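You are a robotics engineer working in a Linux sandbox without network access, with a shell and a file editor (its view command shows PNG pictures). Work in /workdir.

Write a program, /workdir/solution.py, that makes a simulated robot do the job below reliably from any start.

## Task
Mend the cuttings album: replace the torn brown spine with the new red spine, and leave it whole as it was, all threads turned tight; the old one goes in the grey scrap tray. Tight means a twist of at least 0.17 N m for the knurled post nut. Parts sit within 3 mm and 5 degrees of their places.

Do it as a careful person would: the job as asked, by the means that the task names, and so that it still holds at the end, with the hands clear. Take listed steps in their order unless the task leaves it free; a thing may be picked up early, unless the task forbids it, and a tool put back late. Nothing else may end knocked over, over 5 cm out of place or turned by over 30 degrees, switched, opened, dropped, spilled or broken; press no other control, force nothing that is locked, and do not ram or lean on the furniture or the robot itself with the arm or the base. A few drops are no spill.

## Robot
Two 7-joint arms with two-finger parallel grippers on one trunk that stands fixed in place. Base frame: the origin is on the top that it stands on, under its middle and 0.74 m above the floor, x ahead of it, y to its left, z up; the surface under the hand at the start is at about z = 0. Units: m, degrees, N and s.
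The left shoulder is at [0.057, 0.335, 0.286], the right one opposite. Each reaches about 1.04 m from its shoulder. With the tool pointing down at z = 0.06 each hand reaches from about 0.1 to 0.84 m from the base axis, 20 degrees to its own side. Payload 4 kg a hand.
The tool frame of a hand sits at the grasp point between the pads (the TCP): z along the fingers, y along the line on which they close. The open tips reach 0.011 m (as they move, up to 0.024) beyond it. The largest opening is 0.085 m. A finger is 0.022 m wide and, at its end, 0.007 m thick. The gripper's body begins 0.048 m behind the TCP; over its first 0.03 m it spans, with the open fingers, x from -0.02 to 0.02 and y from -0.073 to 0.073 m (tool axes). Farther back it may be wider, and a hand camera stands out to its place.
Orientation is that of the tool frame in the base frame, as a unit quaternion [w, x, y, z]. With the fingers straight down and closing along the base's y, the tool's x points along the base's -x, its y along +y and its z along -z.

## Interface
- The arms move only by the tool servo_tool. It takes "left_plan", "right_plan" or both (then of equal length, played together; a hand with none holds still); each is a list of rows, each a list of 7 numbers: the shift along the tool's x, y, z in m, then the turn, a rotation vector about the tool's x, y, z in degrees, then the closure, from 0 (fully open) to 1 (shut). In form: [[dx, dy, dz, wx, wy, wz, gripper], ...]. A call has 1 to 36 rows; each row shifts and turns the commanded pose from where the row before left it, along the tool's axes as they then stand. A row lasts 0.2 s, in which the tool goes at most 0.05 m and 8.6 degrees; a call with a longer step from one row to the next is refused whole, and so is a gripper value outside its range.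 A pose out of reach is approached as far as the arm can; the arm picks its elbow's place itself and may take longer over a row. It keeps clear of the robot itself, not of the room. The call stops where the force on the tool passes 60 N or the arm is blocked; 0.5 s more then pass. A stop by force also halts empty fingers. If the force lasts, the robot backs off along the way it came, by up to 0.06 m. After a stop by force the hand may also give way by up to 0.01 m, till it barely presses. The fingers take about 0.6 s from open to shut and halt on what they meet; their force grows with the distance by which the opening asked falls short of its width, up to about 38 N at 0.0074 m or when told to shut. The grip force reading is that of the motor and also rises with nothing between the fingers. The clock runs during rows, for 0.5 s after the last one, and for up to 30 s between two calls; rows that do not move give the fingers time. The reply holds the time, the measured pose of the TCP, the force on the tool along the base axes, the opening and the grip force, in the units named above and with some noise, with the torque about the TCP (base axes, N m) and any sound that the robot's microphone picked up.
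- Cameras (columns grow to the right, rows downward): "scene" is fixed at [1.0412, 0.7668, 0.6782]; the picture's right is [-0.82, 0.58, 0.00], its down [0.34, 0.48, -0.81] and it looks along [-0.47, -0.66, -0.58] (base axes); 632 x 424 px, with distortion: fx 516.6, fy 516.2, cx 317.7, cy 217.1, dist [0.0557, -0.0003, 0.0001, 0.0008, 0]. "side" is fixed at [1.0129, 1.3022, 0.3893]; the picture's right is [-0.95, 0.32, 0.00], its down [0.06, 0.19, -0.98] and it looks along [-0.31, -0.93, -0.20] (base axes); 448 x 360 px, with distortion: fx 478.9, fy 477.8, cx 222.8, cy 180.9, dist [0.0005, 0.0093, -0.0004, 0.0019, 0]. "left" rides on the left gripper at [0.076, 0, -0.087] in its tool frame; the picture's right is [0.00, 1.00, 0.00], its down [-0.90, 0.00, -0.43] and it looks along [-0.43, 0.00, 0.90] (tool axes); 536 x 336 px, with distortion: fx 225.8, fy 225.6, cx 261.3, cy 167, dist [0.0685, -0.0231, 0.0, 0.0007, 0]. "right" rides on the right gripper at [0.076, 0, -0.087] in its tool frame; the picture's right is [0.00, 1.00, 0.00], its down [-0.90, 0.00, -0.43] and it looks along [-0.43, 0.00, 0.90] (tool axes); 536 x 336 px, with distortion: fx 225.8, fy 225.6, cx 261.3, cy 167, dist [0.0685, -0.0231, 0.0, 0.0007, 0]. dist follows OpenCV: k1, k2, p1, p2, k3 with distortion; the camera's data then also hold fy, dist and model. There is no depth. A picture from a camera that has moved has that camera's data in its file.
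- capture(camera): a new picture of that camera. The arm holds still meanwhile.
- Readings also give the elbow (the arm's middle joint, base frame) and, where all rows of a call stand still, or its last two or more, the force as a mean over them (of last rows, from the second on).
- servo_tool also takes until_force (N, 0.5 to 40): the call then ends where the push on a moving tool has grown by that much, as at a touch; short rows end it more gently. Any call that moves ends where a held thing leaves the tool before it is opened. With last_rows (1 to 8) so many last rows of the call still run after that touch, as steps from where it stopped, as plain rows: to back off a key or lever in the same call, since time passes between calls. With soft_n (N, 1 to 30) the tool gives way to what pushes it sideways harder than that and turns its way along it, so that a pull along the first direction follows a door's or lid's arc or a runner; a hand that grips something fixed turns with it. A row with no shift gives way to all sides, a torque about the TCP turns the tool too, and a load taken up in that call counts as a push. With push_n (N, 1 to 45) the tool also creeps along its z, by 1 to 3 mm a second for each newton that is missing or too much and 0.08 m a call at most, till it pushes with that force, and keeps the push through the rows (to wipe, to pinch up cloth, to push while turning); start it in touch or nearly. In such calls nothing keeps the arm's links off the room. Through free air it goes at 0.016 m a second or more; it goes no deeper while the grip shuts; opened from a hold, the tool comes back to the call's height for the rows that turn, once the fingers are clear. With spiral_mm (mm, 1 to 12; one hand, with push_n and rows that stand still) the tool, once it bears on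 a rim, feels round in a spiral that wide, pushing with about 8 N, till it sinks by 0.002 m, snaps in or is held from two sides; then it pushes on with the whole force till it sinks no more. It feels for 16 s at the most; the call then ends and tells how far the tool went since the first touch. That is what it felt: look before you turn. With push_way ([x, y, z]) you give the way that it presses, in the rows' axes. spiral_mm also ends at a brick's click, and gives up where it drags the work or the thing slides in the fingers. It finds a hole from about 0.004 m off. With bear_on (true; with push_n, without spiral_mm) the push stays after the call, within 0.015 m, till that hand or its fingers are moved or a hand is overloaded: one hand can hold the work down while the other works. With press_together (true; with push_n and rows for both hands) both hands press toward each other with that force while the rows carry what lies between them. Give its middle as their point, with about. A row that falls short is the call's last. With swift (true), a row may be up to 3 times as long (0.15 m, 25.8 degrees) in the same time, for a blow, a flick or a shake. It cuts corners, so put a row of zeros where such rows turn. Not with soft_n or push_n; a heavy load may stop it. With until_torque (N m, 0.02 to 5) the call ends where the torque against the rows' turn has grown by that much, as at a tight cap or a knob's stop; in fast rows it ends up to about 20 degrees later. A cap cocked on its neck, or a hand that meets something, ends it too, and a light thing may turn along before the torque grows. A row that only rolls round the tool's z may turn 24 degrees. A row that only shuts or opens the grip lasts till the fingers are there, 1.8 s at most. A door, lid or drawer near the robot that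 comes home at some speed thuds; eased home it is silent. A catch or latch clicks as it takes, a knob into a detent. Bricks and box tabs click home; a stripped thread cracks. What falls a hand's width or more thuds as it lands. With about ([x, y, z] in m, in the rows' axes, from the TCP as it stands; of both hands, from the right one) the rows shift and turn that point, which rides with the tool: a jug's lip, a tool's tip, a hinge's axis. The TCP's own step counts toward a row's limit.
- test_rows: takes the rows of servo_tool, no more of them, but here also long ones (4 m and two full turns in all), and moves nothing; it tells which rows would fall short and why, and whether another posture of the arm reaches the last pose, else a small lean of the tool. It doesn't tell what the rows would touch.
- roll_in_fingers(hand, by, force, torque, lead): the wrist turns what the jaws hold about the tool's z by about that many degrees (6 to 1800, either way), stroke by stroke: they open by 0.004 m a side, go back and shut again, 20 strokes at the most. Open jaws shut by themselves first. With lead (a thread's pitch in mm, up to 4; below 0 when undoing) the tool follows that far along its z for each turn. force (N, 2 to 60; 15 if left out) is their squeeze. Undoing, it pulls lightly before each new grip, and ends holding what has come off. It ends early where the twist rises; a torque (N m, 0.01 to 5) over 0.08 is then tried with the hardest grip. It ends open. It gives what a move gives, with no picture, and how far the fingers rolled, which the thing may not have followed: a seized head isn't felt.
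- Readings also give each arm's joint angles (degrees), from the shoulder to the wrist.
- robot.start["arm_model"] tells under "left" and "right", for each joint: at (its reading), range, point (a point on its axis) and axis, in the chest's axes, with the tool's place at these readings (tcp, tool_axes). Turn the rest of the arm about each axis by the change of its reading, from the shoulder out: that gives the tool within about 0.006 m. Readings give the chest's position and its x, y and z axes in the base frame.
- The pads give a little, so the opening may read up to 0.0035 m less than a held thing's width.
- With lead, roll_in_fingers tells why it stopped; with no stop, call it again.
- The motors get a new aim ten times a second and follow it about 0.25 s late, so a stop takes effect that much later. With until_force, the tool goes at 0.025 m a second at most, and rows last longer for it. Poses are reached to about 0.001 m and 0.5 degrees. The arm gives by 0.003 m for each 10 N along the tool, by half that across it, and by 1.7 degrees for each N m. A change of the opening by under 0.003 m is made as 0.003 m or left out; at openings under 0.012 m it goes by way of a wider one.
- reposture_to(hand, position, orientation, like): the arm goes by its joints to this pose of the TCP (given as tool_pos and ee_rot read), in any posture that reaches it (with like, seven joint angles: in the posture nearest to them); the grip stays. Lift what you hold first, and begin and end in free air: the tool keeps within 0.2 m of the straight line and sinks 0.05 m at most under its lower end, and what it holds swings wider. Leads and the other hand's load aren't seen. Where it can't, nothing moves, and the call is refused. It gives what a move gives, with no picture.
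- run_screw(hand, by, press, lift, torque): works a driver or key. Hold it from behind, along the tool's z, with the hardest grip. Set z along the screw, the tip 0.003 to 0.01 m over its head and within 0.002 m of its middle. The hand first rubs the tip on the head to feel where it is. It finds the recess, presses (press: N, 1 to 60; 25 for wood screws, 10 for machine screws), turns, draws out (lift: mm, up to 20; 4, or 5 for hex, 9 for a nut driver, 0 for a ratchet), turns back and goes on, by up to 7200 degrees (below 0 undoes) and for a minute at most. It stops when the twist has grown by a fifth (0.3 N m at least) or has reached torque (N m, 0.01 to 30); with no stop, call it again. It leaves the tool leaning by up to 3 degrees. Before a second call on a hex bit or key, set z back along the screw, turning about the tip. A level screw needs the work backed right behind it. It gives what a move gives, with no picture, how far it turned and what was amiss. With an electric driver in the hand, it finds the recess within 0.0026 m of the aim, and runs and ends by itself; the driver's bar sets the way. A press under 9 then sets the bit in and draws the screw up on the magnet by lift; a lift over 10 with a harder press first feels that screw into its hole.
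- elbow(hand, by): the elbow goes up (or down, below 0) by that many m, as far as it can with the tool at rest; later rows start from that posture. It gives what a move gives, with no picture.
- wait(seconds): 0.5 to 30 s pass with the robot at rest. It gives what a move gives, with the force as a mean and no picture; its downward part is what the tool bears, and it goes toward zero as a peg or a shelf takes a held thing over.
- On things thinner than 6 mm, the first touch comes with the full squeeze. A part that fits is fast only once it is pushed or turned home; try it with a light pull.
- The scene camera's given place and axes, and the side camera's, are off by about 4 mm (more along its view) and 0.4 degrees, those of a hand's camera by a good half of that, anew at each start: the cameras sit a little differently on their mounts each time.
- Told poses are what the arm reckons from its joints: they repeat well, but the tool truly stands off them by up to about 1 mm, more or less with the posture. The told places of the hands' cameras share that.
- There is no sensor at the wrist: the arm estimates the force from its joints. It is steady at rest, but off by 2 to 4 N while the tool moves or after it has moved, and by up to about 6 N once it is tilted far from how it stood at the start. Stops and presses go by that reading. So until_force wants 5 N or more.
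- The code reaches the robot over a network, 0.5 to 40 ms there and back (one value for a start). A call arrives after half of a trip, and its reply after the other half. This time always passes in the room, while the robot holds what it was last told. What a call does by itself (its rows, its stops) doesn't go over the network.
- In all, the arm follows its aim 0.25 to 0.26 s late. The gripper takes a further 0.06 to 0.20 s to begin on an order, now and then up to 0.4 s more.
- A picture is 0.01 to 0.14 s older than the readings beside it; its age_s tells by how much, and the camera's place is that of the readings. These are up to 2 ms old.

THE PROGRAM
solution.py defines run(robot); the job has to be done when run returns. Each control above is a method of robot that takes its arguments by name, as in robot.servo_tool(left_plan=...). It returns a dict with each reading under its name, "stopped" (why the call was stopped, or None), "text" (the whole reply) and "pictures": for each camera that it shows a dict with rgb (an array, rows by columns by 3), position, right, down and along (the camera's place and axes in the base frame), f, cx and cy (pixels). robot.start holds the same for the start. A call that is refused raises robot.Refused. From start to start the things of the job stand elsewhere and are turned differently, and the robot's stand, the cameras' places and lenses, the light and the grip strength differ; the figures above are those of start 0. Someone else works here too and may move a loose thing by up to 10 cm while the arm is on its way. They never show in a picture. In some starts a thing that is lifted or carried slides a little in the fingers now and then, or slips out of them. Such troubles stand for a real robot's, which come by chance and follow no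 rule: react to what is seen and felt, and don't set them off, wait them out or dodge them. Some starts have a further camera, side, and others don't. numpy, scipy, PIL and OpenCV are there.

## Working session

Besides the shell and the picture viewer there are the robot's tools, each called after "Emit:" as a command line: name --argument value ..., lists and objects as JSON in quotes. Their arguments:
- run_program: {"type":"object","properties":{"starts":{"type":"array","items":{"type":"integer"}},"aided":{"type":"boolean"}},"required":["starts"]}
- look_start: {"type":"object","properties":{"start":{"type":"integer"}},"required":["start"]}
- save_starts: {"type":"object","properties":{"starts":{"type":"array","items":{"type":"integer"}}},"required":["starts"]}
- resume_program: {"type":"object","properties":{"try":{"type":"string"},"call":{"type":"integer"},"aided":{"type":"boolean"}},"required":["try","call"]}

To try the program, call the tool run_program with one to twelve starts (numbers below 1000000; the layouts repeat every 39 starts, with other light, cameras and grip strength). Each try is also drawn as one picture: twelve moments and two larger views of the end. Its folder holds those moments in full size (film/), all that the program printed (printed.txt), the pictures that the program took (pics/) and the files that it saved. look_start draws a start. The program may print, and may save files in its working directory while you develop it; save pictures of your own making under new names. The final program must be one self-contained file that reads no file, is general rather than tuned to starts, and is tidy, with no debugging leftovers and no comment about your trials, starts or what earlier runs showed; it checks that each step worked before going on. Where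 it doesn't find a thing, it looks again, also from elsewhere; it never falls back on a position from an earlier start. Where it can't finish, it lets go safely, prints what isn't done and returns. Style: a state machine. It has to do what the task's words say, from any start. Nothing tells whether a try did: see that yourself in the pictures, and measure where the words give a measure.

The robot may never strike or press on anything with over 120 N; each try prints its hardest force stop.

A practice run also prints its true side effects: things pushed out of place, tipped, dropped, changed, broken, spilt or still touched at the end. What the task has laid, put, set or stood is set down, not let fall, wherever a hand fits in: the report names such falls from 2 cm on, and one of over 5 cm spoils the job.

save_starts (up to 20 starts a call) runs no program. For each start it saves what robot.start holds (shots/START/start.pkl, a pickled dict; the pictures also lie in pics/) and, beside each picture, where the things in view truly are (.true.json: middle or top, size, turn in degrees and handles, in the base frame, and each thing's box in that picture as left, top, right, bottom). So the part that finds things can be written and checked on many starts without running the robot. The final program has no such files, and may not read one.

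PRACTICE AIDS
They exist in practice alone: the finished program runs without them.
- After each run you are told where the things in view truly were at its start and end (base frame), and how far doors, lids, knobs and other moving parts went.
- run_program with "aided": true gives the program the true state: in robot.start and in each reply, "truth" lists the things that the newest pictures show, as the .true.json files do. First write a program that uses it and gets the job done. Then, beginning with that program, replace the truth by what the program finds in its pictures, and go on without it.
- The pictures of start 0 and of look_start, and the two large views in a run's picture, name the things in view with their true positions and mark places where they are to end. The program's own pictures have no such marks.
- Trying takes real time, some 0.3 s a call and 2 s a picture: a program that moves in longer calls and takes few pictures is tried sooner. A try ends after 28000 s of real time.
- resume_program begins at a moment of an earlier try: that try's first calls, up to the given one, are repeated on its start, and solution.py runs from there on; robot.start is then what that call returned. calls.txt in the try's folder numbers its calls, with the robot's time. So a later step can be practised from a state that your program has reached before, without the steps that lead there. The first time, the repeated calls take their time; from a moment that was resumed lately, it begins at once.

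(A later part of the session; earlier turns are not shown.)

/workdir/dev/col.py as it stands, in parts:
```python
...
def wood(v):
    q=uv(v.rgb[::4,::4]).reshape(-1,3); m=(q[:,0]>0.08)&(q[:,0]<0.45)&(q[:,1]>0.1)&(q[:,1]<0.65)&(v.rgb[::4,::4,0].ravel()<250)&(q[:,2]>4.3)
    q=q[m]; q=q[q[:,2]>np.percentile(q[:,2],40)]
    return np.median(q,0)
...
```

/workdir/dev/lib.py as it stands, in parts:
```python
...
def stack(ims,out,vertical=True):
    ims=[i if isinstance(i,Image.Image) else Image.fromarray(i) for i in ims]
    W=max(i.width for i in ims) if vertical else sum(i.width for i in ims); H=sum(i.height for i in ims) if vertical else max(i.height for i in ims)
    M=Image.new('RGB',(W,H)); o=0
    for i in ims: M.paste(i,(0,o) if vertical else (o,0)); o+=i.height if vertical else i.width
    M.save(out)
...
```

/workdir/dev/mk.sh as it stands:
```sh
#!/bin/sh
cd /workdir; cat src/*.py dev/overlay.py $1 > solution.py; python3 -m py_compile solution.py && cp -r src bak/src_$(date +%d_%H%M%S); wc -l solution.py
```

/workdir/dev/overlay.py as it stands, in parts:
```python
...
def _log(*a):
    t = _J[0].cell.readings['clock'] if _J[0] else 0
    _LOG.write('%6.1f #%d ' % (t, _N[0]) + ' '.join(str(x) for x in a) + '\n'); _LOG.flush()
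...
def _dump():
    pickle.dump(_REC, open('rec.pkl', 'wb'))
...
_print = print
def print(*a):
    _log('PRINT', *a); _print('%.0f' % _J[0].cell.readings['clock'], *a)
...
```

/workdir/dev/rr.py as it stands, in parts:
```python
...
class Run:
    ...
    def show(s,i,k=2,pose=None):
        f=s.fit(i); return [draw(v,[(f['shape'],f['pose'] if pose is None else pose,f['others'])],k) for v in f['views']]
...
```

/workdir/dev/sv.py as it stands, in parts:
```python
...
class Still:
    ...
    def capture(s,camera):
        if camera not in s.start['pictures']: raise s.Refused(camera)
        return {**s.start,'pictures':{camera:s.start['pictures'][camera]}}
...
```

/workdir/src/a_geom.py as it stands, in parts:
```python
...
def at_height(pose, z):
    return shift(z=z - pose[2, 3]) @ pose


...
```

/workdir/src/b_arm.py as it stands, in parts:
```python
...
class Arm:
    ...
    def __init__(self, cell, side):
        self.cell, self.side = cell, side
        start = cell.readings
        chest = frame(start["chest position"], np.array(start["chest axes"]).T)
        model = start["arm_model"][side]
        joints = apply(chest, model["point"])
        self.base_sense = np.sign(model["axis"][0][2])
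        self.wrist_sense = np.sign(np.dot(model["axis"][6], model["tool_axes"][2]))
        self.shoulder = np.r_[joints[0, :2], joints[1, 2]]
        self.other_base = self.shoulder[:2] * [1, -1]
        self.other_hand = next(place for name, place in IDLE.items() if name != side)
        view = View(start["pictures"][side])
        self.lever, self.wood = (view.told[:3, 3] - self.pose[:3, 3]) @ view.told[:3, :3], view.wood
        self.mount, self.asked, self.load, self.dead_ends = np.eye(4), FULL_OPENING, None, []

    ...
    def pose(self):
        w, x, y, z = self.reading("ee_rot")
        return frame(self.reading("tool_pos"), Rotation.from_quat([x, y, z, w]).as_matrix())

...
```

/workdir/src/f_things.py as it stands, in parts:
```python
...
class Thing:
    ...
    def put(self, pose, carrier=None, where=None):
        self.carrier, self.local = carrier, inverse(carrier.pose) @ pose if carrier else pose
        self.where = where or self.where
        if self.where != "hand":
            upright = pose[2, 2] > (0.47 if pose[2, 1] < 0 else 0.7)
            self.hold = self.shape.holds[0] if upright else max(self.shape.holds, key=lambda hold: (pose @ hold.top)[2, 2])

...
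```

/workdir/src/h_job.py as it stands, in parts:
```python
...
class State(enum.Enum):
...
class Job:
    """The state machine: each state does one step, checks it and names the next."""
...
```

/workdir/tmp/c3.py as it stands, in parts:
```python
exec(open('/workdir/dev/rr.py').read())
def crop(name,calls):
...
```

```bash
cd /workdir && grep -a -v '   fit' runs/030_start211/log.txt | awk '$1>560 && $1<680' | cut -c1-170;  awk '$1>=222 && $1<=236' runs/030_start211/moves.txt | cut -c1-190
```

```text
 560.2 #177    servo l  stopped in row 7 (left hand): the force on the tool changed by as much z58.0 w17.9 F [0.7, 1.0, -0.9] J3,7 -9 62
 560.2 #177   lowered True -0.3 0.2 0.4 y0.1 p0.3 r-0.1
 560.2 #177   release clamp bar park
 562.4 #180 LIFT_STRIP
 562.4 #180   plan packing strip left (0, 0, 0)
 573.3 #191   around packing strip 1.3 0.1 -0.0 y0.1 p-0.2 r0.3
 577.1 #193    servo l  stopped in row 10 (left hand): the held thing left the tool; the comma z84.3 w17.6 F [-0.6, 0.5, -1.7] J3,7 -10 69
 577.1 #193 PRINT Trouble while taking the packing strip off: the packing strip slipped out of the fingers.
 577.1 #193 RECOVER
 577.1 #193   release packing strip lost
 590.3 #206   identify album True loose 616.1 91.6 0.0 y82.4 p0.0 r0.0 cpu4
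 601.4 #217   identify packing strip True seat 616.1 91.6 46.0 y82.4 p0.0 r0.0 cpu5
 601.4 #217 LIFT_STRIP
 601.4 #217   plan packing strip left (0, 0, 0)
 611.3 #228   around packing strip 0.4 -0.4 -0.4 y-0.1 p0.2 r-0.1
 615.3 #233    servo l  stopped in row 1 (left hand): the force on the tool passed its limit a z70.2 w17.9 F [0.3, -0.4, 3.1] J3,7 -10 69
 615.3 #233 PRINT Trouble while taking the packing strip off: the packing strip slipped out of the fingers.
 615.3 #233 RECOVER
 615.3 #233   release packing strip lost
 628.1 #245   identify album True loose 616.0 91.7 0.0 y82.4 p0.0 r0.0 cpu5
 638.6 #255   identify packing strip True seat 616.0 91.7 46.0 y82.4 p0.0 r0.0 cpu5
 638.6 #255 LIFT_STRIP
 638.6 #255   plan packing strip left (0, 0, 0)
 649.0 #266   around packing strip -0.3 -0.5 -0.2 y-0.0 p-0.0 r-0.3
 655.9 #270   held packing strip True 0.2 0.1 -19.7 y-0.1 p-0.1 r0.3 w26.0
 660.5 #277   held packing strip True 0.2 -0.0 -19.7 y-0.0 p0.0 r0.5 w26.0
 663.8 #280   lowered True 0.1 -0.9 0.0 y0.3 p0.1 r-0.1
 663.8 #280   release packing strip park
 666.5 #283 SCRAP_OLD
222 606.1 servo l n7 | 616.4 91.7 80.8 y82.3 p0.2 r-0.1 | e -0.2 -0.5 0.2 y0.1 p0.2 r0.1 | J [ 18  52 -10  67   9  61  69] el [0.38 0.23 0.54] F [-0.1, 0.7, 0.3] w37.5 ["left joints allow a 
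223 606.9 servo l n1 | 616.5 91.7 81.3 y82.3 p0.2 r-0.1 | e -0.3 -0.6 -0.3 y0.1 p0.2 r0.1 | J [ 18  52 -10  67   9  61  69] el [0.38 0.23 0.54] F [-0.1, 0.7, 0.2] w37.5 ["left joints allow a
224 607.6 servo l n1 | 615.9 90.7 81.3 y82.3 p-0.5 r-0.1 | e 0.8 -0.1 -0.3 y0.1 p-0.5 r0.1 | J [ 19  53 -10  67   9  61  68] el [0.38 0.23 0.54] F [1.7, 0.6, -0.2] w37.5 ["left joints allow 
225 608.3 servo l n1 | 615.4 91.8 81.0 y82.8 p-0.1 r0.3 | e -0.2 0.5 0.0 y-0.4 p-0.1 r-0.3 | J [ 18  53 -10  67   9  61  68] el [0.38 0.23 0.54] F [0.4, -0.2, 0.0] w37.5 ["left joints allow 
226 609.0 servo l n1 | 615.8 91.9 81.1 y82.3 p0.2 r-0.1 | e -0.4 0.1 -0.1 y0.1 p0.2 r0.1 | J [ 18  52 -10  68   9  60  69] el [0.38 0.23 0.54] F [0.9, 0.4, 1.3] w37.5 ["left joints allow a t
227 611.3 servo l n9 | 616.0 91.8 64.6 y82.3 p0.2 r-0.1 | e -0.3 -0.1 0.4 y0.1 p0.2 r0.1 | J [ 18  54 -10  68   9  59  69] el [0.38 0.23 0.54] F [0.2, 0.6, 2.2] w37.5 ["left joints allow a t
229 612.1 servo l n1 | 615.9 92.0 67.7 y82.3 p0.2 r-0.3 | e -0.2 0.1 -0.7 y0.0 p-0.0 r0.2 | J [ 18  53 -10  68   9  59  69] el [0.38 0.23 0.54] F [0.0, 1.8, 0.7] w37.5 ["left joints allow a 
230 612.8 servo l n1 | 616.0 91.6 66.6 y82.3 p-0.1 r0.3 | e 0.2 -0.0 0.4 y0.0 p-0.4 r-0.4 | J [ 18  54 -10  68   9  60  69] el [0.38 0.23 0.54] F [0.4, 1.9, 1.1] w37.5 ["left joints allow a 
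231 613.5 servo l n1 | 616.0 91.9 66.7 y82.3 p0.2 r-0.1 | e -0.1 0.0 0.3 y-0.0 p0.0 r-0.0 | J [ 18  54 -10  68   9  59  69] el [0.38 0.23 0.54] F [0.1, 0.7, 1.3] w37.5 ["left joints allow a 
232 614.2 servo l n1 | 616.0 91.7 66.6 y82.3 p0.2 r-0.1 | e 0.1 -0.0 0.4 y0.0 p0.0 r0.0 | J [ 18  54 -10  68   9  59  69] el [0.38 0.23 0.54] F [0.1, 0.7, 1.3] w37.5 ["left joints allow a tu
233 615.3 servo l n1 | 616.6 91.5 70.2 y82.3 p0.3 r-0.2 | e 0.1 -0.6 -3.6 y0.0 p0.1 r0.1 | J [ 18  53 -10  68   9  59  69] el [0.38 0.23 0.54] F [0.3, -0.4, 3.1] w17.9 ["left joints allow a 
234 616.2 servo l n1 | 616.6 91.5 68.8 y82.3 p0.3 r-0.2 | e -0.0 0.0 1.4 y0.0 p0.0 r0.0 | J [ 18  53 -10  68   9  59  69] el [0.38 0.23 0.54] F [0.3, 0.1, 0.8] w30.0 ["left joints allow a tu
235 617.5 servo l n4 | 616.3 91.8 119.3 y82.3 p0.3 r-0.2 | e -0.3 0.3 -0.5 y0.0 p0.0 r0.0 | J [ 18  50 -11  65   9  65  69] el [0.37 0.24 0.56] F [0.3, 1.2, -0.6] w30.0 ["left joints allow a
236 618.6 servo l n3 | 615.2 91.3 199.8 y82.3 p0.3 r-0.2 | e 0.6 1.0 0.2 y0.0 p0.0 r0.0 | J [ 18  46 -12  58   8  76  70] el [0.35 0.24 0.58] F [0.3, 1.4, -1.6] w30.0 ["left joints allow a t
```

```bash
cd /workdir && ls dev runs | head -80 | tr '\n' ' '; echo; grep -a -v '   fit' runs/029_start199/log.txt | grep -a -n -E 'calibrated|release|PRINT|identify' | sed -n 1,30p | cut -c1-160; echo; grep -a -v '   fit' runs/029_start192/log.txt | grep -a -E 'calibrated|release|PRINT|identify' | sed -n 1,22p | cut -c1-160; sed -n 262,270p runs/029_start192/calls.txt | cut -c1-120
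```

```text
dev: base.py bundle.py cal2.py cal3.py co.py col.py dbg.py drop.py e1.py e2.py e3.py e4.py e5.py e6.py e7.py e8.py e9.py ed.py ev.py ev2.py eva.py flip.py inh.py kin.py lib.py mk.sh mock.py old_arm.py overlay.py reach.py red.py rr.py slide.py sum.py sv.py tents.py tr.py truth.py v1.py  runs: 003_start1 004_start6 005_start6 006_start0 006_start14 006_start2 006_start23 006_start3 006_start4 007_start6 008_start6 009_start6 010_start16 010_start19 010_start29 010_start33 010_start35 010_start36 010_start5 010_start9 011_start22 011_start25 012_start3 012_start4 012_start6 013_start6 014_start4 014_start6 015_start39 015_start41 015_start43 015_start44 015_start48 015_start50 015_start57 015_start61 015_start64 015_start65 
2:  30.0 #30   calibrated right -0.9 -2.5 1.0 y0.1 p0.1 r-0.2 | album 556.7 87.1 0.0 y75.1 p0.0 r0.0
3:  59.7 #53   calibrated left -1.3 0.1 -2.2 y0.1 p0.1 r0.0 | album 556.9 87.2 0.0 y75.4 p0.0 r0.0
13: 301.4 #104   release post nut park
22: 525.1 #149   release post nut park
30: 554.5 #179   release clamp bar park
38: 579.9 #206   release packing strip park
40: 596.8 #221   identify scrap tray True loose 488.9 -246.6 0.0 y88.0 p0.0 r0.0 cpu4
47: 640.1 #251   release brown spine tray
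49: 658.5 #266   identify red spine True loose 549.8 442.4 16.7 y99.4 p0.0 r-33.1 cpu5
55: 706.6 #300   release red spine park
65: 750.9 #344   release red spine seat
72: 771.9 #364 PRINT Trouble while putting the packing strip back: the packing strip slipped out of the fingers.
74: 771.9 #364   release packing strip lost
75: 784.6 #376   identify album True loose 557.0 88.0 0.0 y75.5 p0.0 r0.0 cpu7
76: 795.0 #386   identify packing strip True loose 523.6 96.4 36.7 y75.5 p-0.2 r-0.1 cpu9
89: 867.0 #452 PRINT Trouble while putting the packing strip back: the fingers do not get down round the packing strip.
91: 880.7 #464   identify album True loose 557.2 87.8 0.0 y75.5 p0.0 r0.0 cpu9
104: 951.1 #529 PRINT Trouble while putting the packing strip back: the fingers do not get down round the packing strip.
106: 966.0 #542   identify album True loose 557.1 87.9 0.0 y75.6 p0.0 r0.0 cpu11
119:1038.9 #608 PRINT Trouble while putting the packing strip back: the fingers do not get down round the packing strip.
121:1051.0 #620   identify album True loose 557.0 87.8 0.0 y75.6 p0.0 r0.0 cpu12
132:1122.3 #688 PRINT Trouble while putting the packing strip back: the fingers do not get down round the packing strip.
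134:1134.8 #700   identify album True loose 557.1 87.8 0.0 y75.6 p0.0 r0.0 cpu13
148:1228.0 #779 PRINT Trouble while putting the packing strip back: the fingers do not get down round the packing strip.
150:1240.4 #791   identify album True loose 557.1 88.1 0.0 y75.6 p0.0 r0.0 cpu14
164:1323.4 #864 PRINT Trouble while putting the packing strip back: the fingers do not get down round the packing strip.
166:1335.5 #876   identify album True loose 557.2 87.9 0.0 y75.5 p0.0 r0.0 cpu16
181:1422.3 #951 PRINT Trouble while putting the packing strip back: the fingers do not get down round the packing strip.
183:1434.8 #963   identify album True loose 557.2 87.9 0.0 y75.5 p0.0 r0.0 cpu17
197:1521.3 #1038 PRINT Trouble while putting the packing strip back: the fingers do not get down round the packing strip.

  28.9 #27   calibrated right 2.3 -1.2 0.2 y-0.1 p-0.2 r-0.2 | album 612.0 -13.4 0.0 y81.7 p0.0 r0.0
  58.6 #51   calibrated left 3.4 1.9 -3.1 y-0.0 p0.1 r0.1 | album 611.7 -13.3 0.0 y81.7 p0.0 r0.0
 291.9 #101   release post nut park
 522.9 #146   release post nut park
 539.3 #164 PRINT Trouble while taking the clamp bar off: the clamp bar slipped out of the fingers.
 539.3 #164   release clamp bar lost
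 551.8 #176   identify album True loose 611.4 -13.6 0.0 y81.7 p0.0 r0.0 cpu4
 562.3 #186   identify clamp bar True seat 611.4 -13.6 54.0 y81.7 p0.0 r0.0 cpu4
 576.2 #202 PRINT Trouble while taking the clamp bar off: the clamp bar slipped out of the fingers.
 576.2 #202   release clamp bar lost
 589.6 #215   identify album True loose 611.3 -13.4 0.0 y81.8 p0.0 r0.0 cpu4
 600.1 #225   identify clamp bar True seat 611.3 -13.4 54.0 y81.8 p0.0 r0.0 cpu4
 624.3 #249   release clamp bar park
 643.7 #268 PRINT Trouble while taking the packing strip off: the packing strip slipped out of the fingers.
 643.7 #268   release packing strip lost
 655.7 #280   identify album True loose 611.0 -13.5 0.0 y81.8 p0.0 r0.0 cpu5
 667.2 #291   identify packing strip False lost 610.5 -13.4 75.0 y82.1 p0.2 r0.2 cpu7
 699.3 #318   identify packing strip False lost 610.5 -13.4 75.0 y82.1 p0.2 r0.2 cpu9
 713.4 #329   identify packing strip False lost 610.5 -13.4 75.0 y82.1 p0.2 r0.2 cpu10
 716.4 #330 PRINT Trouble while clearing the hand after trouble: the left arm did not get through: it fell short.
 719.9 #333 PRINT Trouble while clearing the hand after trouble: the left arm did not get through: it fell short.
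 730.5 #343   identify album True loose 611.1 -13.5 0.0 y81.8 p0.0 r0.0 cpu11
262 635.4 s servo_tool
263 637.5 s servo_tool
264 637.5 s capture
265 638.3 s servo_tool
266 639.0 s servo_tool
267 640.6 s servo_tool
268 643.7 s servo_tool
269 644.4 s servo_tool
270 645.7 s servo_tool
```

```bash
cd /workdir && cat dev/lib.py | head -40; cat > dev/mkresume.py <<'E'
"""usage: mkresume.py RUN CALL STATE side 'python lines setting part states'  -> dev/resume.py"""
exec(open('/workdir/dev/rr.py').read())
name,call,state,side,extra=sys.argv[1:6]; call=int(call)
R=Run(name); st=start(0)
mounts={s:[d['mount'] for c,d in R.v.items() if d['side']==s][-1].tolist() for s in('left','right')}
alb=[d['pose'] for k,c,d in R.rec if k=='fit' and d['shape']=='ALBUM' and c<=call and d['score']>.6][-1]
model=json.loads(json.dumps(st['arm_model'],default=lambda a:a.tolist()))
open('/workdir/dev/resume.py','w').write(f'''

# ================================================================ dev: go on from a moment of an earlier try
def run(robot):
    start = dict(robot.start); start.setdefault("arm_model", {model!r})
    start["pictures"] = {{s: robot.capture(camera=s)["pictures"][s] for s in ("left", "right")}}
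    for k in ("chest position", "chest axes"): start.setdefault(k, {dict((k,np.array(st[k]).tolist()) for k in("chest position","chest axes"))!r}[k])
    class Proxy:
        def __getattr__(s, k): return start if k == "start" else getattr(robot, k)
    _J[0] = job = Job(Proxy()); e = job.eyes
    for a in job.cell.arms:
        a.mount = np.array({mounts!r}[a.side]); a.wood = np.array({dict((k,v.tolist()) for k,v in R.wood.items())!r}[a.side]); a.asked = a.opening
        if a.side == {side!r}: e.arm = a
    e.album.put(at_height(np.array({alb.tolist()!r}), 0), None, "loose"); e.work_area = e.album.pose[:2, 3]
    def parked(*ps):
        for p in ps: p.put(e.album.pose @ p.park, e.album, "park")
    def seated(*ps):
        for p in ps: p.put(e.album.pose @ p.seat, e.album, "seat")
    {extra}
    job.failed = State.{state}; job.survey = lambda: State.RECOVER
    try: job.run()
    except Exception: _log(traceback.format_exc()); _print(traceback.format_exc()[-600:])
    _log('END'); _dump()
''')
E
python3 dev/mkresume.py 029_start199 364 FIT_STRIP left 'parked(*e.nuts, e.bar, e.strip); seated(e.new); e.old.put(shift(.49,-.25,.02), None, "tray"); e.strip.where = "lost"; job.fit_bar = lambda: State.DONE' && sh dev/mk.sh dev/resume.py
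```

```text
import glob,pickle,sys,os
for f in sorted(glob.glob('/workdir/src/*.py')): exec(compile(open(f).read(),f,'exec'))
sys.path.insert(0,'/workdir/dev')
from truth import *
from PIL import Image,ImageDraw
np.set_printoptions(precision=4,suppress=True,linewidth=170)
def log(run): return pickle.load(open(glob.glob(f'/workdir/runs/{run}*/log.pkl')[0],'rb'))
def ortho(v,F,xr,yr,res):
    xs=np.arange(xr[0],xr[1],res); ys=np.arange(yr[1],yr[0],-res)
    P=np.stack([*np.meshgrid(xs,ys),np.zeros((len(ys),len(xs)))],-1)
    return v.sample(v.project(apply(F,P))).clip(0,255).astype(np.uint8)
def ruler(im,xr,yr,res,step=0.01):
    im=Image.fromarray(im); d=ImageDraw.Draw(im)
    for x in np.arange(np.ceil(xr[0]/step)*step,xr[1],step):
        u=(x-xr[0])/res; d.line([(u,0),(u,8)],fill='cyan'); d.text((u+2,8),'%d'%round(x*1e3),fill='cyan')
    for y in np.arange(np.ceil(yr[0]/step)*step,yr[1],step):
        u=(yr[1]-y)/res; d.line([(0,u),(8,u)],fill='cyan'); d.text((10,u-5),'%d'%round(y*1e3),fill='cyan')
    return im
def stack(ims,out,vertical=True):
    ims=[i if isinstance(i,Image.Image) else Image.fromarray(i) for i in ims]
    W=max(i.width for i in ims) if vertical else sum(i.width for i in ims); H=sum(i.height for i in ims) if vertical else max(i.height for i in ims)
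    M=Image.new('RGB',(W,H)); o=0
    for i in ims: M.paste(i,(0,o) if vertical else (o,0)); o+=i.height if vertical else i.width
    M.save(out)
def true_album(t):
    b=t['brass clamp bar']; k=t['green album block']
    p=(np.array(b['centre'])+apply(shift(*k['centre'])@spin(Z,k['yaw']),[0,-0.066,0]))/2
    return shift(*p[:2],0)@spin(Z,k['yaw'])
def true_red(s):
    th=s['tilt'] if s['centre'][2]<0.015 else -s['tilt']
    return shift(*s['centre'])@spin(Z,s['yaw'])@spin(X,-th)@shift(0,0.002,0.017)
def true_flat(t,z=0): return shift(*t['centre'][:2],z)@spin(Z,t['yaw'])
def scatter(D,ij,xr,yr,col,size=700):
    im=Image.new('RGB',(size,size),'white'); d=ImageDraw.Draw(im)
    f=lambda x,y:((x-xr[0])/(xr[1]-xr[0])*size,(yr[1]-y)/(yr[1]-yr[0])*size)
    for r,ax in((xr,0),(yr,1)):
        st=0.2 if r[1]-r[0]<3.5 else 0.5
        for g in np.arange(np.ceil(r[0]/st)*st,r[1],st):
            a,b=(f(g,yr[0]),f(g,yr[1])) if ax==0 else (f(xr[0],g),f(xr[1],g)); d.line([a,b],fill=(220,220,220)); d.text((a[0]+1,a[1]-11),'%.1f'%g,fill='black')
    for k,q in D.items():
1638 solution.py
```

Emit:
resume_program --try "029_start199" --call 364

```text
start 199: the program ran to its end; ended at 1239 s after 388 calls; force stops 0; side effects: none; picture: runs/031_start199/film.png
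truly, at the start (base frame, m): green album block middle [0.493, 0.104, 0.03], turned 75.0 degrees; new red spine middle [0.561, 0.444, 0.004], turned 99.0 degrees; packing strip middle [0.557, 0.087, 0.043], turned 75.0 degrees; brass clamp bar middle [0.557, 0.087, 0.05], turned 75.0 degrees; knurled post nut middle [0.538, 0.014, 0.059], turned 75.0 degrees; knurled post nut middle [0.576, 0.159, 0.059], turned 75.0 degrees; torn brown spine middle [0.558, 0.086, 0.023], turned 75.0 degrees; grey scrap tray top [0.488, -0.246, 0.004], turned 87.0 degrees; spine rest middle [0.469, 0.439, 0.018], turned 85.0 degrees; grey scrap tray middle [0.488, -0.246, 0.015], turned 87.0 degrees; album leaflet middle [0.236, 0.06, 0.133], turned 81.0 degrees; small yellow t-shirt middle [0.302, -0.403, 0.043], its own corners (two of the hem, then the upper outer ends) [[0.364, -0.415, 0.007], [0.285, -0.428, 0.007], [0.278, -0.335, 0.026], [0.357, -0.46, 0.006]], the middle of its top edge [0.211, -0.349, 0.006], 15% lying open; small linen hamper middle [0.305, -0.402, 0.045], turned 90.0 degrees
truly, at the end (base frame, m): green album block middle [0.493, 0.104, 0.03], turned 75.0 degrees; new red spine middle [0.558, 0.086, 0.023], turned 76.0 degrees; packing strip middle [0.522, 0.098, 0.035], turned 75.0 degrees; brass clamp bar middle [0.43, 0.121, 0.036], turned 76.0 degrees; knurled post nut middle [0.444, 0.027, 0.037], turned 75.0 degrees; knurled post nut middle [0.484, 0.193, 0.037], turned 60.0 degrees; torn brown spine middle [0.497, -0.246, 0.008], turned 88.0 degrees; grey scrap tray top [0.488, -0.246, 0.004], turned 87.0 degrees; small yellow t-shirt middle [0.302, -0.403, 0.043], its own corners (two of the hem, then the upper outer ends) [[0.364, -0.415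, 0.007], [0.285, -0.428, 0.007], [0.278, -0.335, 0.026], [0.357, -0.46, 0.006]], the middle of its top edge [0.211, -0.349, 0.006], 15% lying open; small linen hamper middle [0.305, -0.402, 0.045], turned 90.0 degrees; red patch plug middle [0.281, 0.583, 0.007], turned 90.0 degrees; spine rest middle [0.469, 0.439, 0.018], turned 85.0 degrees; red patch lead middle [0.394, 0.599, 0.003]; red patch plug middle [0.281, 0.617, 0.007], turned 90.0 degrees; white patch plug middle [0.281, 0.644, 0.007], turned 90.0 degrees; white patch lead middle [0.394, 0.66, 0.003]
truly, parts that move: blue mailer right front ear turns from 90 (shut) to 0 (open) degrees: -0 at the start, -0 to -0 on the way, -0 at the end
873 Trouble while putting the packing strip back: the fingers do not get down round the packing strip.
923 Trouble while putting the packing strip back: the left arm does not reach.
926 Trouble while clearing the hand after trouble: the left arm did not get through: it fell short.
1029 Trouble while putting the packing strip back: the fingers do not get down round the packing strip.
1088 Trouble while putting the packing strip back: the left arm does not reach.
1091 Trouble while clearing the hand after trouble: the left arm did not get through: it fell short.
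1149 Trouble while putting the packing strip back: the right arm does not reach.
1151 Trouble while clearing the hand after trouble: the right arm did not get through: it fell short.
1226 Trouble while putting the packing strip back: the right arm does not reach.
1226 Not done: putting the packing strip back; putting the clamp bar back; turning the post nuts tight; checking the finished album.
```

```bash
cd /workdir && grep -a -v '   fit' runs/031_start199/log.txt | awk '$1<935' | cut -c1-170 | head -60; awk '$2>855 && $2<930' runs/031_start199/moves.txt | cut -c1-215 | grep -a -v ' n1 ' | head -60
```

```text
 771.9 #0 RECOVER
 785.0 #13   identify album True loose 556.0 87.3 0.0 y75.6 p0.0 r0.0 cpu1
 795.4 #23   identify packing strip True loose 519.1 97.1 25.0 y73.1 p-8.1 r-1.0 cpu6
 795.4 #23 FIT_STRIP
 795.4 #23   plan packing strip left (0, 0, 0)
 809.1 #33    servo l  stopped in row 5 (left hand): the force on the tool changed by as much z62.2 w38.4 F [0.6, 2.2, 4.9] J3,7 -7 61
 811.7 #35    servo l  stopped in row 6 (left hand): the force on the tool changed by as much z63.8 w31.6 F [-0.5, 2.1, 4.7] J3,7 -7 61
 813.0 #36   plan packing strip left (0, -6, 0.06)
 821.8 #46    servo l  stopped in row 5 (left hand): the force on the tool changed by as much z64.5 w37.6 F [2.4, 1.6, 4.0] J3,7 -5 62
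 824.6 #48    servo l  stopped in row 7 (left hand): the force on the tool changed by as much z65.0 w31.6 F [0.7, 0.8, 3.1] J3,7 -5 61
 825.9 #49   plan packing strip left (0, 0, -0.04)
 833.0 #54    servo l  stopped in row 9 (left hand): the force on the tool changed by as much z63.7 w37.6 F [-0.2, 1.7, 4.6] J3,7 -9 56
 834.4 #55   plan packing strip left (0, 0, 0.02)
 842.2 #64    servo l  stopped in row 4 (left hand): the force on the tool changed by as much z64.0 w37.6 F [1.5, 2.1, 3.6] J3,7 -9 61
 844.8 #66    servo l  stopped in row 6 (left hand): the force on the tool changed by as much z64.6 w30.4 F [-0.9, 1.2, 3.9] J3,7 -9 61
 846.1 #67   plan packing strip left (0, 6, 0.06)
 855.8 #77    servo l  stopped in row 9 (left hand): the force on the tool changed by as much z63.0 w37.6 F [1.6, 0.3, 0.3] J3,7 -13 70
 858.4 #79    servo l  stopped in row 4 (left hand): the force on the tool changed by as much z63.9 w30.8 F [-1.3, -1.2, 2.6] J3,7 -13 70
 870.1 #88    servo l  stopped in row 21 (left hand): the force on the tool changed by as muc z62.2 w0.0 F [0.1, 2.3, 1.1] J3,7 -15 67
 872.7 #90 PRINT Trouble while putting the packing strip back: the fingers do not get down round the packing strip.
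 872.7 #90 RECOVER
 885.6 #101   identify album True loose 556.1 87.3 0.0 y75.5 p0.0 r0.0 cpu7
 885.6 #101 FIT_STRIP
 885.6 #101   plan packing strip left (0, 6, 0.06)
 897.9 #111    servo l  stopped in row 8 (left hand): the force on the tool changed by as much z63.3 w37.2 F [1.4, 0.6, 3.6] J3,7 -14 69
 901.8 #114   plan packing strip left (0, 0, 0)
 910.7 #124    servo l  stopped in row 4 (left hand): the force on the tool changed by as much z63.4 w38.4 F [-0.8, 3.5, 2.6] J3,7 -10 56
 913.3 #126    servo l  stopped in row 6 (left hand): the force on the tool changed by as much z64.5 w31.2 F [0.4, 2.1, 3.9] J3,7 -10 57
 914.6 #127   plan packing strip left (0, 0, -0.04)
 923.0 #136 PRINT Trouble while putting the packing strip back: the left arm does not reach.
 923.0 #136 RECOVER
 926.5 #138 PRINT Trouble while clearing the hand after trouble: the left arm did not get through: it fell short.
 926.5 #138 RECOVER
77 855.8 servo l n9 | 539.5 153.9 63.0 y75.3 p-2.6 r-0.9 | e 0.2 -1.2 -7.1 y0.2 p0.2 r0.5 | J [ 14  44 -13  92  16  46  70] el [0.34 0.27 0.59] F [1.6, 0.3, 0.3] w37.6 ["left joints allow a turn about the tool's z o
79 858.4 servo l n4 | 539.4 154.6 63.9 y75.2 p-2.9 r-0.4 | e -0.5 -0.9 -8.0 y0.3 p-0.1 r-0.0 | J [ 14  44 -13  91  16  47  70] el [0.34 0.27 0.59] F [-1.3, -1.2, 2.6] w30.8 ["left joints allow a turn about the tool'
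80 859.9 servo l n5 | 537.7 152.6 105.3 y75.6 p-2.5 r-0.1 | e 0.3 0.2 -0.3 y-0.3 p0.0 r-0.3 | J [ 13  40 -14  89  15  52  71] el [0.32 0.27 0.61] F [-0.3, -0.6, -0.5] w30.8 ["left joints allow a turn about the tool'
82 861.9 servo l n2 | 521.2 98.5 104.5 y75.7 p-0.2 r-0.3 | e 0.0 -0.0 -0.3 y-0.1 p-0.2 r0.3 | J [ 17  41 -15  88  13  52  67] el [0.32 0.25 0.6 ] F [1.3, 3.8, 2.4] w0.0 ["left joints allow a turn about the tool's z 
88 870.1 servo l n25 | 521.1 98.5 62.2 y75.7 p0.3 r0.1 | e 0.1 0.1 -16.4 y-0.1 p0.3 r-0.1 | J [ 17  45 -15  90  14  47  67] el [0.34 0.25 0.58] F [0.1, 2.3, 1.1] w0.0 ["left joints allow a turn about the tool's z of
89 871.4 servo l n4 | 521.3 98.6 95.3 y75.7 p0.3 r0.1 | e -0.1 -0.2 -0.3 y0.0 p0.0 r0.0 | J [ 17  42 -16  89  13  51  67] el [0.33 0.26 0.6 ] F [-0.7, 0.7, 0.3] w0.0 ["left joints allow a turn about the tool's z of:
91 873.8 servo l n3 | 521.2 98.4 120.7 y75.5 p-0.1 r0.1 | e 0.0 -0.7 -0.7 y0.0 p0.0 r0.0 | J [ 17  40 -16  87  13  55  68] el [0.32 0.26 0.61] F [2.4, 1.1, 2.4] w40.0 ["left joints allow a turn about the tool's z of
92 875.5 servo l n2 | 520.7 98.4 199.0 y75.5 p-0.1 r0.1 | e 0.1 0.5 1.0 y0.0 p0.0 r0.0 | J [ 16  35 -18  81  11  67  69] el [0.29 0.27 0.63] F [0.0, 0.8, 1.6] w40.0 ["left joints allow a turn about the tool's z of: 
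93 877.2 servo l n5 | 506.1 101.5 200.0 y110.0 p-0.1 r0.2 | e -0.0 -0.2 -0.6 y0.2 p-0.1 r-0.2 | J [ 21  32 -10  84   6  65  38] el [0.27 0.26 0.64] F [0.0, 1.3, 1.5] w40.0 ["left joints allow a turn about the tool's
94 878.5 servo l n4 | 494.5 103.8 199.6 y138.1 p0.1 r-0.0 | e 0.3 -0.2 0.1 y-0.2 p0.1 r0.1 | J [25 30 -3 87  2 63 13] el [0.25 0.24 0.65] F [0.8, 1.7, 0.3] w40.0 ["left joints allow a turn about the tool's z of: [21
95 879.8 servo l n4 | 482.3 106.2 200.2 y165.6 p0.1 r0.1 | e -0.1 0.1 -0.2 y-0.1 p0.1 r-0.1 | J [ 30  28   3  90  -2  62 -12] el [0.24 0.24 0.66] F [0.6, 1.3, 2.8] w40.0 ["left joints allow a turn about the tool's z
97 881.3 servo l n5 | 477.3 103.6 199.4 y131.0 p0.1 r-0.0 | e -0.3 0.2 0.8 y0.0 p0.0 r0.1 | J [25 28 -6 90  3 62 18] el [0.24 0.25 0.66] F [1.2, 2.1, -0.4] w40.0 ["left joints allow a turn about the tool's z of: [21
98 882.6 servo l n4 | 473.9 101.5 200.1 y102.9 p-0.2 r0.1 | e -0.3 -0.0 0.1 y0.4 p-0.2 r-0.1 | J [ 20  29 -13  90   7  62  42] el [0.25 0.27 0.66] F [1.3, 1.4, 1.4] w40.0 ["left joints allow a turn about the tool's 
99 884.0 servo l n4 | 469.9 98.7 200.4 y76.0 p0.1 r-0.2 | e 0.4 0.2 -0.2 y-0.5 p0.1 r0.2 | J [ 17  29 -18  91  10  62  66] el [0.25 0.28 0.66] F [1.9, 0.9, 1.7] w40.0 ["left joints allow a turn about the tool's z of
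100 885.6 servo l n2 | 470.3 98.9 140.7 y75.5 p0.1 r0.1 | e 0.1 -0.1 -0.7 y0.1 p0.1 r-0.1 | J [ 18  33 -17  95  12  53  65] el [0.28 0.26 0.64] F [-0.1, 1.8, 2.2] w40.0 ["left joints allow a turn about the tool's z 
102 887.8 servo l n3 | 538.5 154.9 141.1 y75.5 p-2.9 r-0.4 | e -0.2 0.1 -0.4 y0.1 p-0.1 r-0.1 | J [ 13  37 -15  87  14  57  72] el [0.31 0.28 0.62] F [-1.5, 1.7, 1.3] w40.0 ["left joints allow a turn about the tool'
103 888.9 servo l n2 | 538.0 154.1 105.1 y75.5 p-3.0 r-0.3 | e 0.7 0.4 0.7 y0.0 p-0.1 r-0.1 | J [ 13  40 -14  90  16  52  71] el [0.32 0.27 0.61] F [0.5, 1.4, 2.6] w40.0 ["left joints allow a turn about the tool's z
106 892.8 servo l n7 | 538.5 153.2 70.8 y75.6 p-2.6 r-0.7 | e -1.3 -0.8 0.7 y0.0 p-0.1 r0.3 | J [ 13  43 -14  92  16  47  70] el [0.34 0.27 0.59] F [-1.6, 0.4, 0.8] w36.8 ["left joints allow a turn about the tool's 
111 897.9 servo l n8 | 538.7 152.1 63.3 y76.0 p-2.4 r-0.6 | e -0.7 -1.2 -8.0 y-0.3 p0.1 r0.2 | J [ 14  44 -14  92  17  46  69] el [0.34 0.27 0.59] F [1.4, 0.6, 3.6] w37.2 ["left joints allow a turn about the tool's 
113 900.3 servo l n5 | 541.2 151.5 62.7 y75.4 p-2.5 r-1.3 | e -0.7 -3.8 -7.4 y0.3 p0.1 r0.9 | J [ 14  44 -14  92  17  45  69] el [0.34 0.27 0.59] F [0.9, 1.8, 12.9] w32.0 ["left joints allow a turn about the tool's 
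114 901.8 servo l n5 | 535.7 154.5 97.0 y75.4 p-3.1 r0.4 | e 1.3 2.8 8.8 y0.2 p-0.2 r-0.8 | J [ 13  41 -15  90  16  52  70] el [0.33 0.27 0.6 ] F [1.7, -0.2, 0.3] w31.2 ["left joints allow a turn about the tool's z 
115 902.8 servo l n2 | 522.1 92.5 97.1 y75.8 p-8.4 r-0.0 | e -0.1 0.2 -0.1 y-0.1 p0.1 r-0.4 | J [ 25  43 -12  85  19  56  59] el [0.32 0.21 0.59] F [1.0, 0.7, 0.4] w31.2 ["left joints allow a turn about the tool's z
119 906.5 servo l n7 | 521.8 87.7 64.1 y75.8 p-9.2 r-0.3 | e -0.9 -0.6 -3.4 y0.1 p-0.0 r0.2 | J [ 27  46 -10  86  20  53  57] el [0.33 0.2  0.58] F [-1.1, 3.5, 6.1] w38.4 ["left joints allow a turn about the tool's 
124 910.7 servo l n10 | 523.8 86.3 63.4 y76.1 p-8.8 r-1.4 | e -2.5 -2.8 -18.7 y-0.3 p0.3 r1.2 | J [ 27  46 -10  87  21  51  56] el [0.33 0.2  0.58] F [-0.8, 3.5, 2.6] w38.4 ["left joints allow a turn about the tool'
126 913.3 servo l n10 | 525.8 86.0 64.5 y75.8 p-9.0 r-1.1 | e -2.9 -4.9 -19.7 y-0.0 p0.1 r0.9 | J [ 27  46 -10  86  21  52  57] el [0.33 0.2  0.58] F [0.4, 2.1, 3.9] w31.2 ["left joints allow a turn about the tool's
127 914.6 servo l n4 | 521.7 93.6 94.7 y75.8 p-8.6 r0.4 | e -1.0 0.8 0.5 y-0.1 p-0.1 r-0.8 | J [ 25  44 -12  85  19  57  59] el [0.32 0.21 0.59] F [3.2, 0.4, 0.8] w31.2 ["left joints allow a turn about the tool's z 
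128 915.5 servo l n2 | 511.6 48.2 94.7 y75.9 p-9.2 r-0.2 | e 1.0 -0.3 0.1 y-0.1 p-0.0 r-0.0 | J [ 30  45 -12  82  20  59  54] el [0.32 0.19 0.58] F [0.6, 2.1, 2.1] w31.2 ["left joints allow a turn about the tool's z
132 919.6 servo l n9 | 515.8 48.4 62.3 y76.2 p-8.2 r-1.3 | e -1.1 -4.2 -7.5 y-0.3 p0.5 r1.1 | J [ 30  48 -11  84  20  53  54] el [0.33 0.18 0.57] F [3.1, 4.2, 12.4] w38.4 ["left joints allow a turn about the tool's 
138 926.5 servo l n6 | 497.5 52.3 87.2 y74.6 p-9.7 r4.4 | e 5.4 18.2 32.0 y1.6 p-1.1 r-5.3 | J [ 30  47 -13  80  18  63  56] el [0.33 0.18 0.57] F [2.0, 2.3, 2.2] w39.6 ["left joints allow a turn about the tool's z 
139 927.9 servo l n4 | 497.0 51.7 120.9 y74.6 p-9.7 r4.3 | e 0.5 0.4 -1.0 y-0.0 p0.1 r0.1 | J [ 29  45 -14  78  18  68  57] el [0.32 0.19 0.59] F [2.1, 1.3, 1.2] w39.6 ["left joints allow a turn about the tool's z o
140 928.8 servo l n2 | 496.4 52.3 199.6 y75.1 p-9.6 r4.0 | e -0.3 0.7 0.5 y-0.4 p0.1 r0.3 | J [ 29  39 -15  72  16  78  59] el [0.3  0.21 0.61] F [2.4, 3.1, 1.3] w39.6 ["left joints allow a turn about the tool's z o
```

View /workdir/runs/031_start199/film.png

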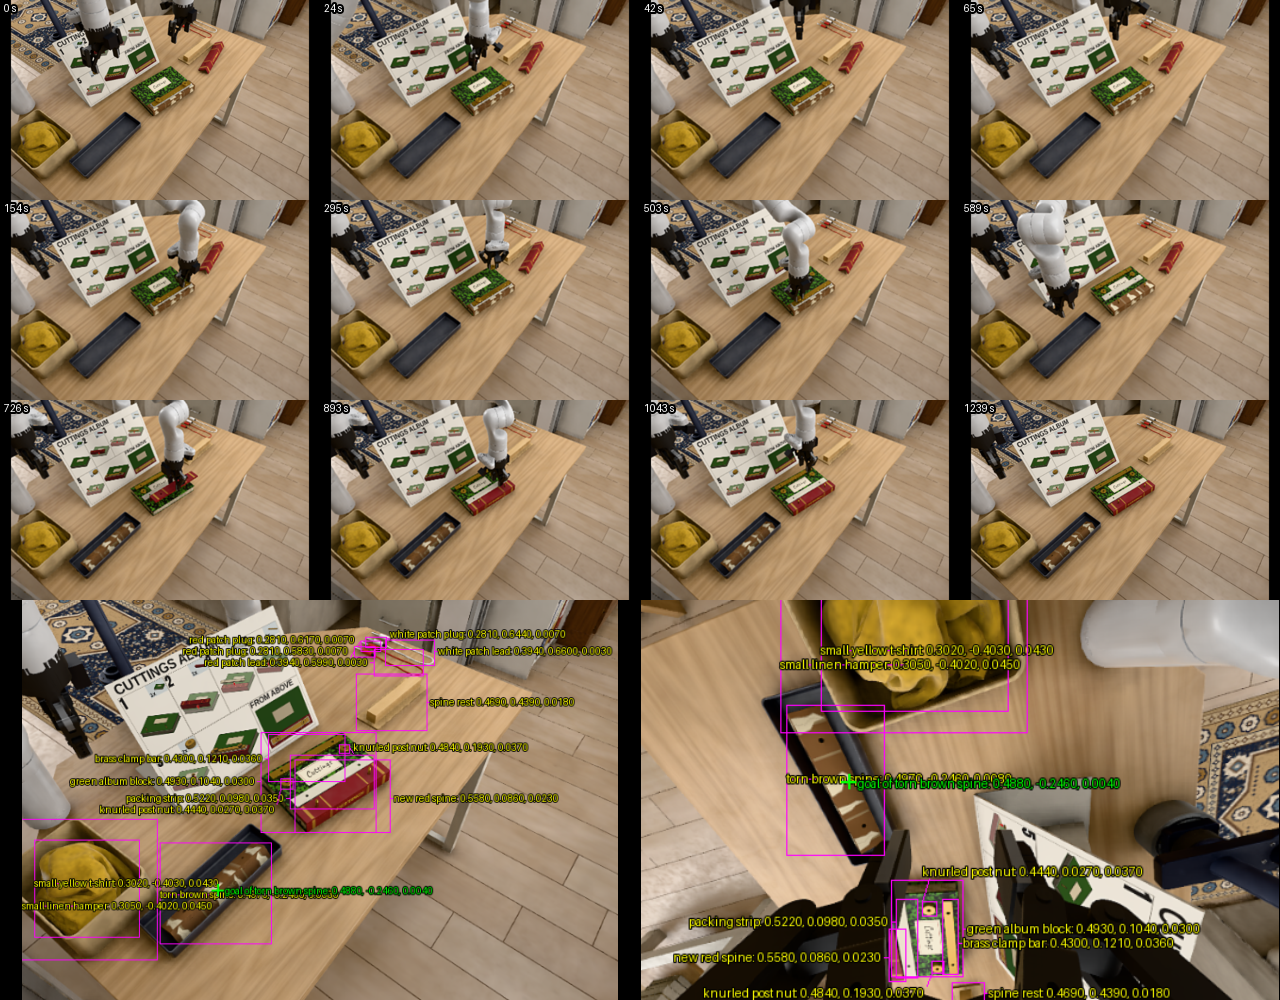

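```bash
cd /workdir && grep -a '#23 \|#2[4-9] \|#3[0-9] ' runs/031_start199/log.txt | cut -c1-150 | head -40; cat > tmp/v.py <<'E'
exec(open('/workdir/dev/rr.py').read())
R=Run('031_start199')
idx=[i for i,(k,c,d) in enumerate(R.rec) if k=='fit' and c==23]
def ps(P):
    e = Rotation.from_matrix(P[:3, :3]).as_euler('ZYX', degrees=True); return '%.1f %.1f %.1f y%.1f p%.1f r%.1f' % (*(P[:3, 3] * 1e3), *e)
for i in idx: d=R.rec[i][2]; print(i,'%.2f'%d['score'],ps(d['guess']),'->',ps(d['pose']))
best=max(idx,key=lambda i:R.rec[i][2]['score'])
stack(R.show(best,2),'tmp/a.png')
E
python3 tmp/v.py
```

```text
 795.4 #23    fit5 strip lost 0.00 d -2.2 5.8 -2.0 y0.4 p-1.1 r0.5
 795.4 #23    fit6 strip lost 0.00 d 7.2 1.8 1.7 y0.4 p-0.9 r-0.0
 795.4 #23    fit7 strip lost 0.12 d -22.6 4.8 1.0 y-0.8 p1.3 r1.4
 795.4 #23    fit8 strip lost 0.23 d 24.4 -0.6 0.4 y-0.2 p-0.2 r-0.7
 795.4 #23    fit9 strip lost 0.18 d 7.0 -2.8 2.1 y-1.0 p-0.9 r0.4
 795.4 #23    fit10 strip lost 0.19 d 6.8 2.8 -1.8 y1.0 p0.9 r1.0
 795.4 #23    fit11 strip lost 0.43 d -1.1 8.1 -3.5 y1.4 p-2.6 r-38.6
 795.4 #23    fit12 strip lost 0.52 d 2.5 1.8 4.9 y2.6 p1.4 r20.2
 795.4 #23    fit13 strip lost 0.52 d 3.1 -3.0 -4.6 y-2.5 p-1.5 r20.1
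 795.4 #23    fit14 strip lost 0.88 d 0.5 0.1 0.7 y0.5 p0.4 r-1.2
 795.4 #23    fit15 strip lost 0.55 d 4.4 3.4 1.5 y-0.2 p0.4 r-41.9
 795.4 #23    fit16 strip lost 0.55 d 4.3 0.6 -3.0 y0.1 p-0.4 r-41.9
 795.4 #23    fit17 strip lost 0.39 d 28.4 6.6 -6.0 y-1.5 p-2.4 r-43.1
 795.4 #23    fit18 strip lost 0.31 d 11.2 -7.5 -4.9 y6.2 p-3.8 r-5.4
 795.4 #23    fit19 strip lost 0.38 d 14.4 19.8 10.2 y-3.3 p2.0 r9.0
 795.4 #23    fit20 strip lost 0.86 d -1.2 2.6 -10.8 y0.4 p0.0 r-15.0
 795.4 #23    fit21 strip lost 0.39 d 2.8 6.0 3.9 y0.3 p0.4 r-33.4
 795.4 #23    fit22 strip lost 0.52 d -0.1 18.9 3.5 y2.3 p-0.4 r-46.3
 795.4 #23    fit23 strip lost 0.87 d 4.4 4.5 -24.9 y0.4 p0.1 r-14.7
 795.4 #23    fit24 strip lost 0.39 d 8.4 -7.9 2.1 y0.3 p0.3 r-33.3
 795.4 #23    fit25 strip lost 0.44 d 5.6 31.4 6.2 y3.4 p-0.3 r-42.0
 795.4 #23    fit26 strip lost 0.90 d -7.2 -3.0 18.2 y0.4 p-8.8 r-14.7
 795.4 #23    fit27 strip lost 0.65 d -4.9 -7.5 -7.8 y3.7 p2.0 r2.4
 795.4 #23    fit28 strip lost 0.65 d -5.2 7.3 7.9 y-3.6 p-2.0 r2.6
 795.4 #23    fit29 strip lost 1.00 d -3.6 0.3 3.7 y-1.9 p0.9 r-1.3
 795.4 #23   identify packing strip True loose 519.1 97.1 25.0 y73.1 p-8.1 r-1.0 cpu6
 795.4 #23 FIT_STRIP
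 795.4 #23   plan packing strip left (0, 0, 0)
 801.9 #26    fit31 strip loose 0.72 d 0.5 -3.1 -0.1 y1.6 p0.6 r0.3
 801.9 #26    fit32 strip loose 0.72 d -4.3 -3.1 -0.1 y1.7 p0.8 r0.1
 801.9 #26    fit33 strip loose 0.73 d 1.3 -4.0 0.2 y2.1 p-1.2 r0.3
 801.9 #26    fit34 strip loose 0.70 d 1.0 -6.2 -0.2 y0.2 p0.8 r-0.1
 801.9 #26    fit35 strip loose 0.71 d 0.0 1.3 -0.0 y2.1 p0.5 r0.3
 809.1 #33    servo l  stopped in row 5 (left hand): the force on the tool changed by as much z62.2 w38.4 F [0.6, 2.2, 4.9] J3,7 -7 61
 811.7 #35    servo l  stopped in row 6 (left hand): the force on the tool changed by as much z63.8 w31.6 F [-0.5, 2.1, 4.7] J3,7 -7 61
 813.0 #36   plan packing strip left (0, -6, 0.06)
 814.7 #39    fit37 strip loose 0.98 d 3.4 -1.6 0.4 y0.3 p0.2 r0.2Traceback (most recent call last):
  File "/workdir/tmp/v.py", line 2, in <module>
    R=Run('031_start199')
  File "<string>", line 8, in __init__
    fp = builtins.open(filename, "rb")
FileNotFoundError: [Errno 2] No such file or directory: '/workdir/runs/031_start199/pics/000_left.png'
```

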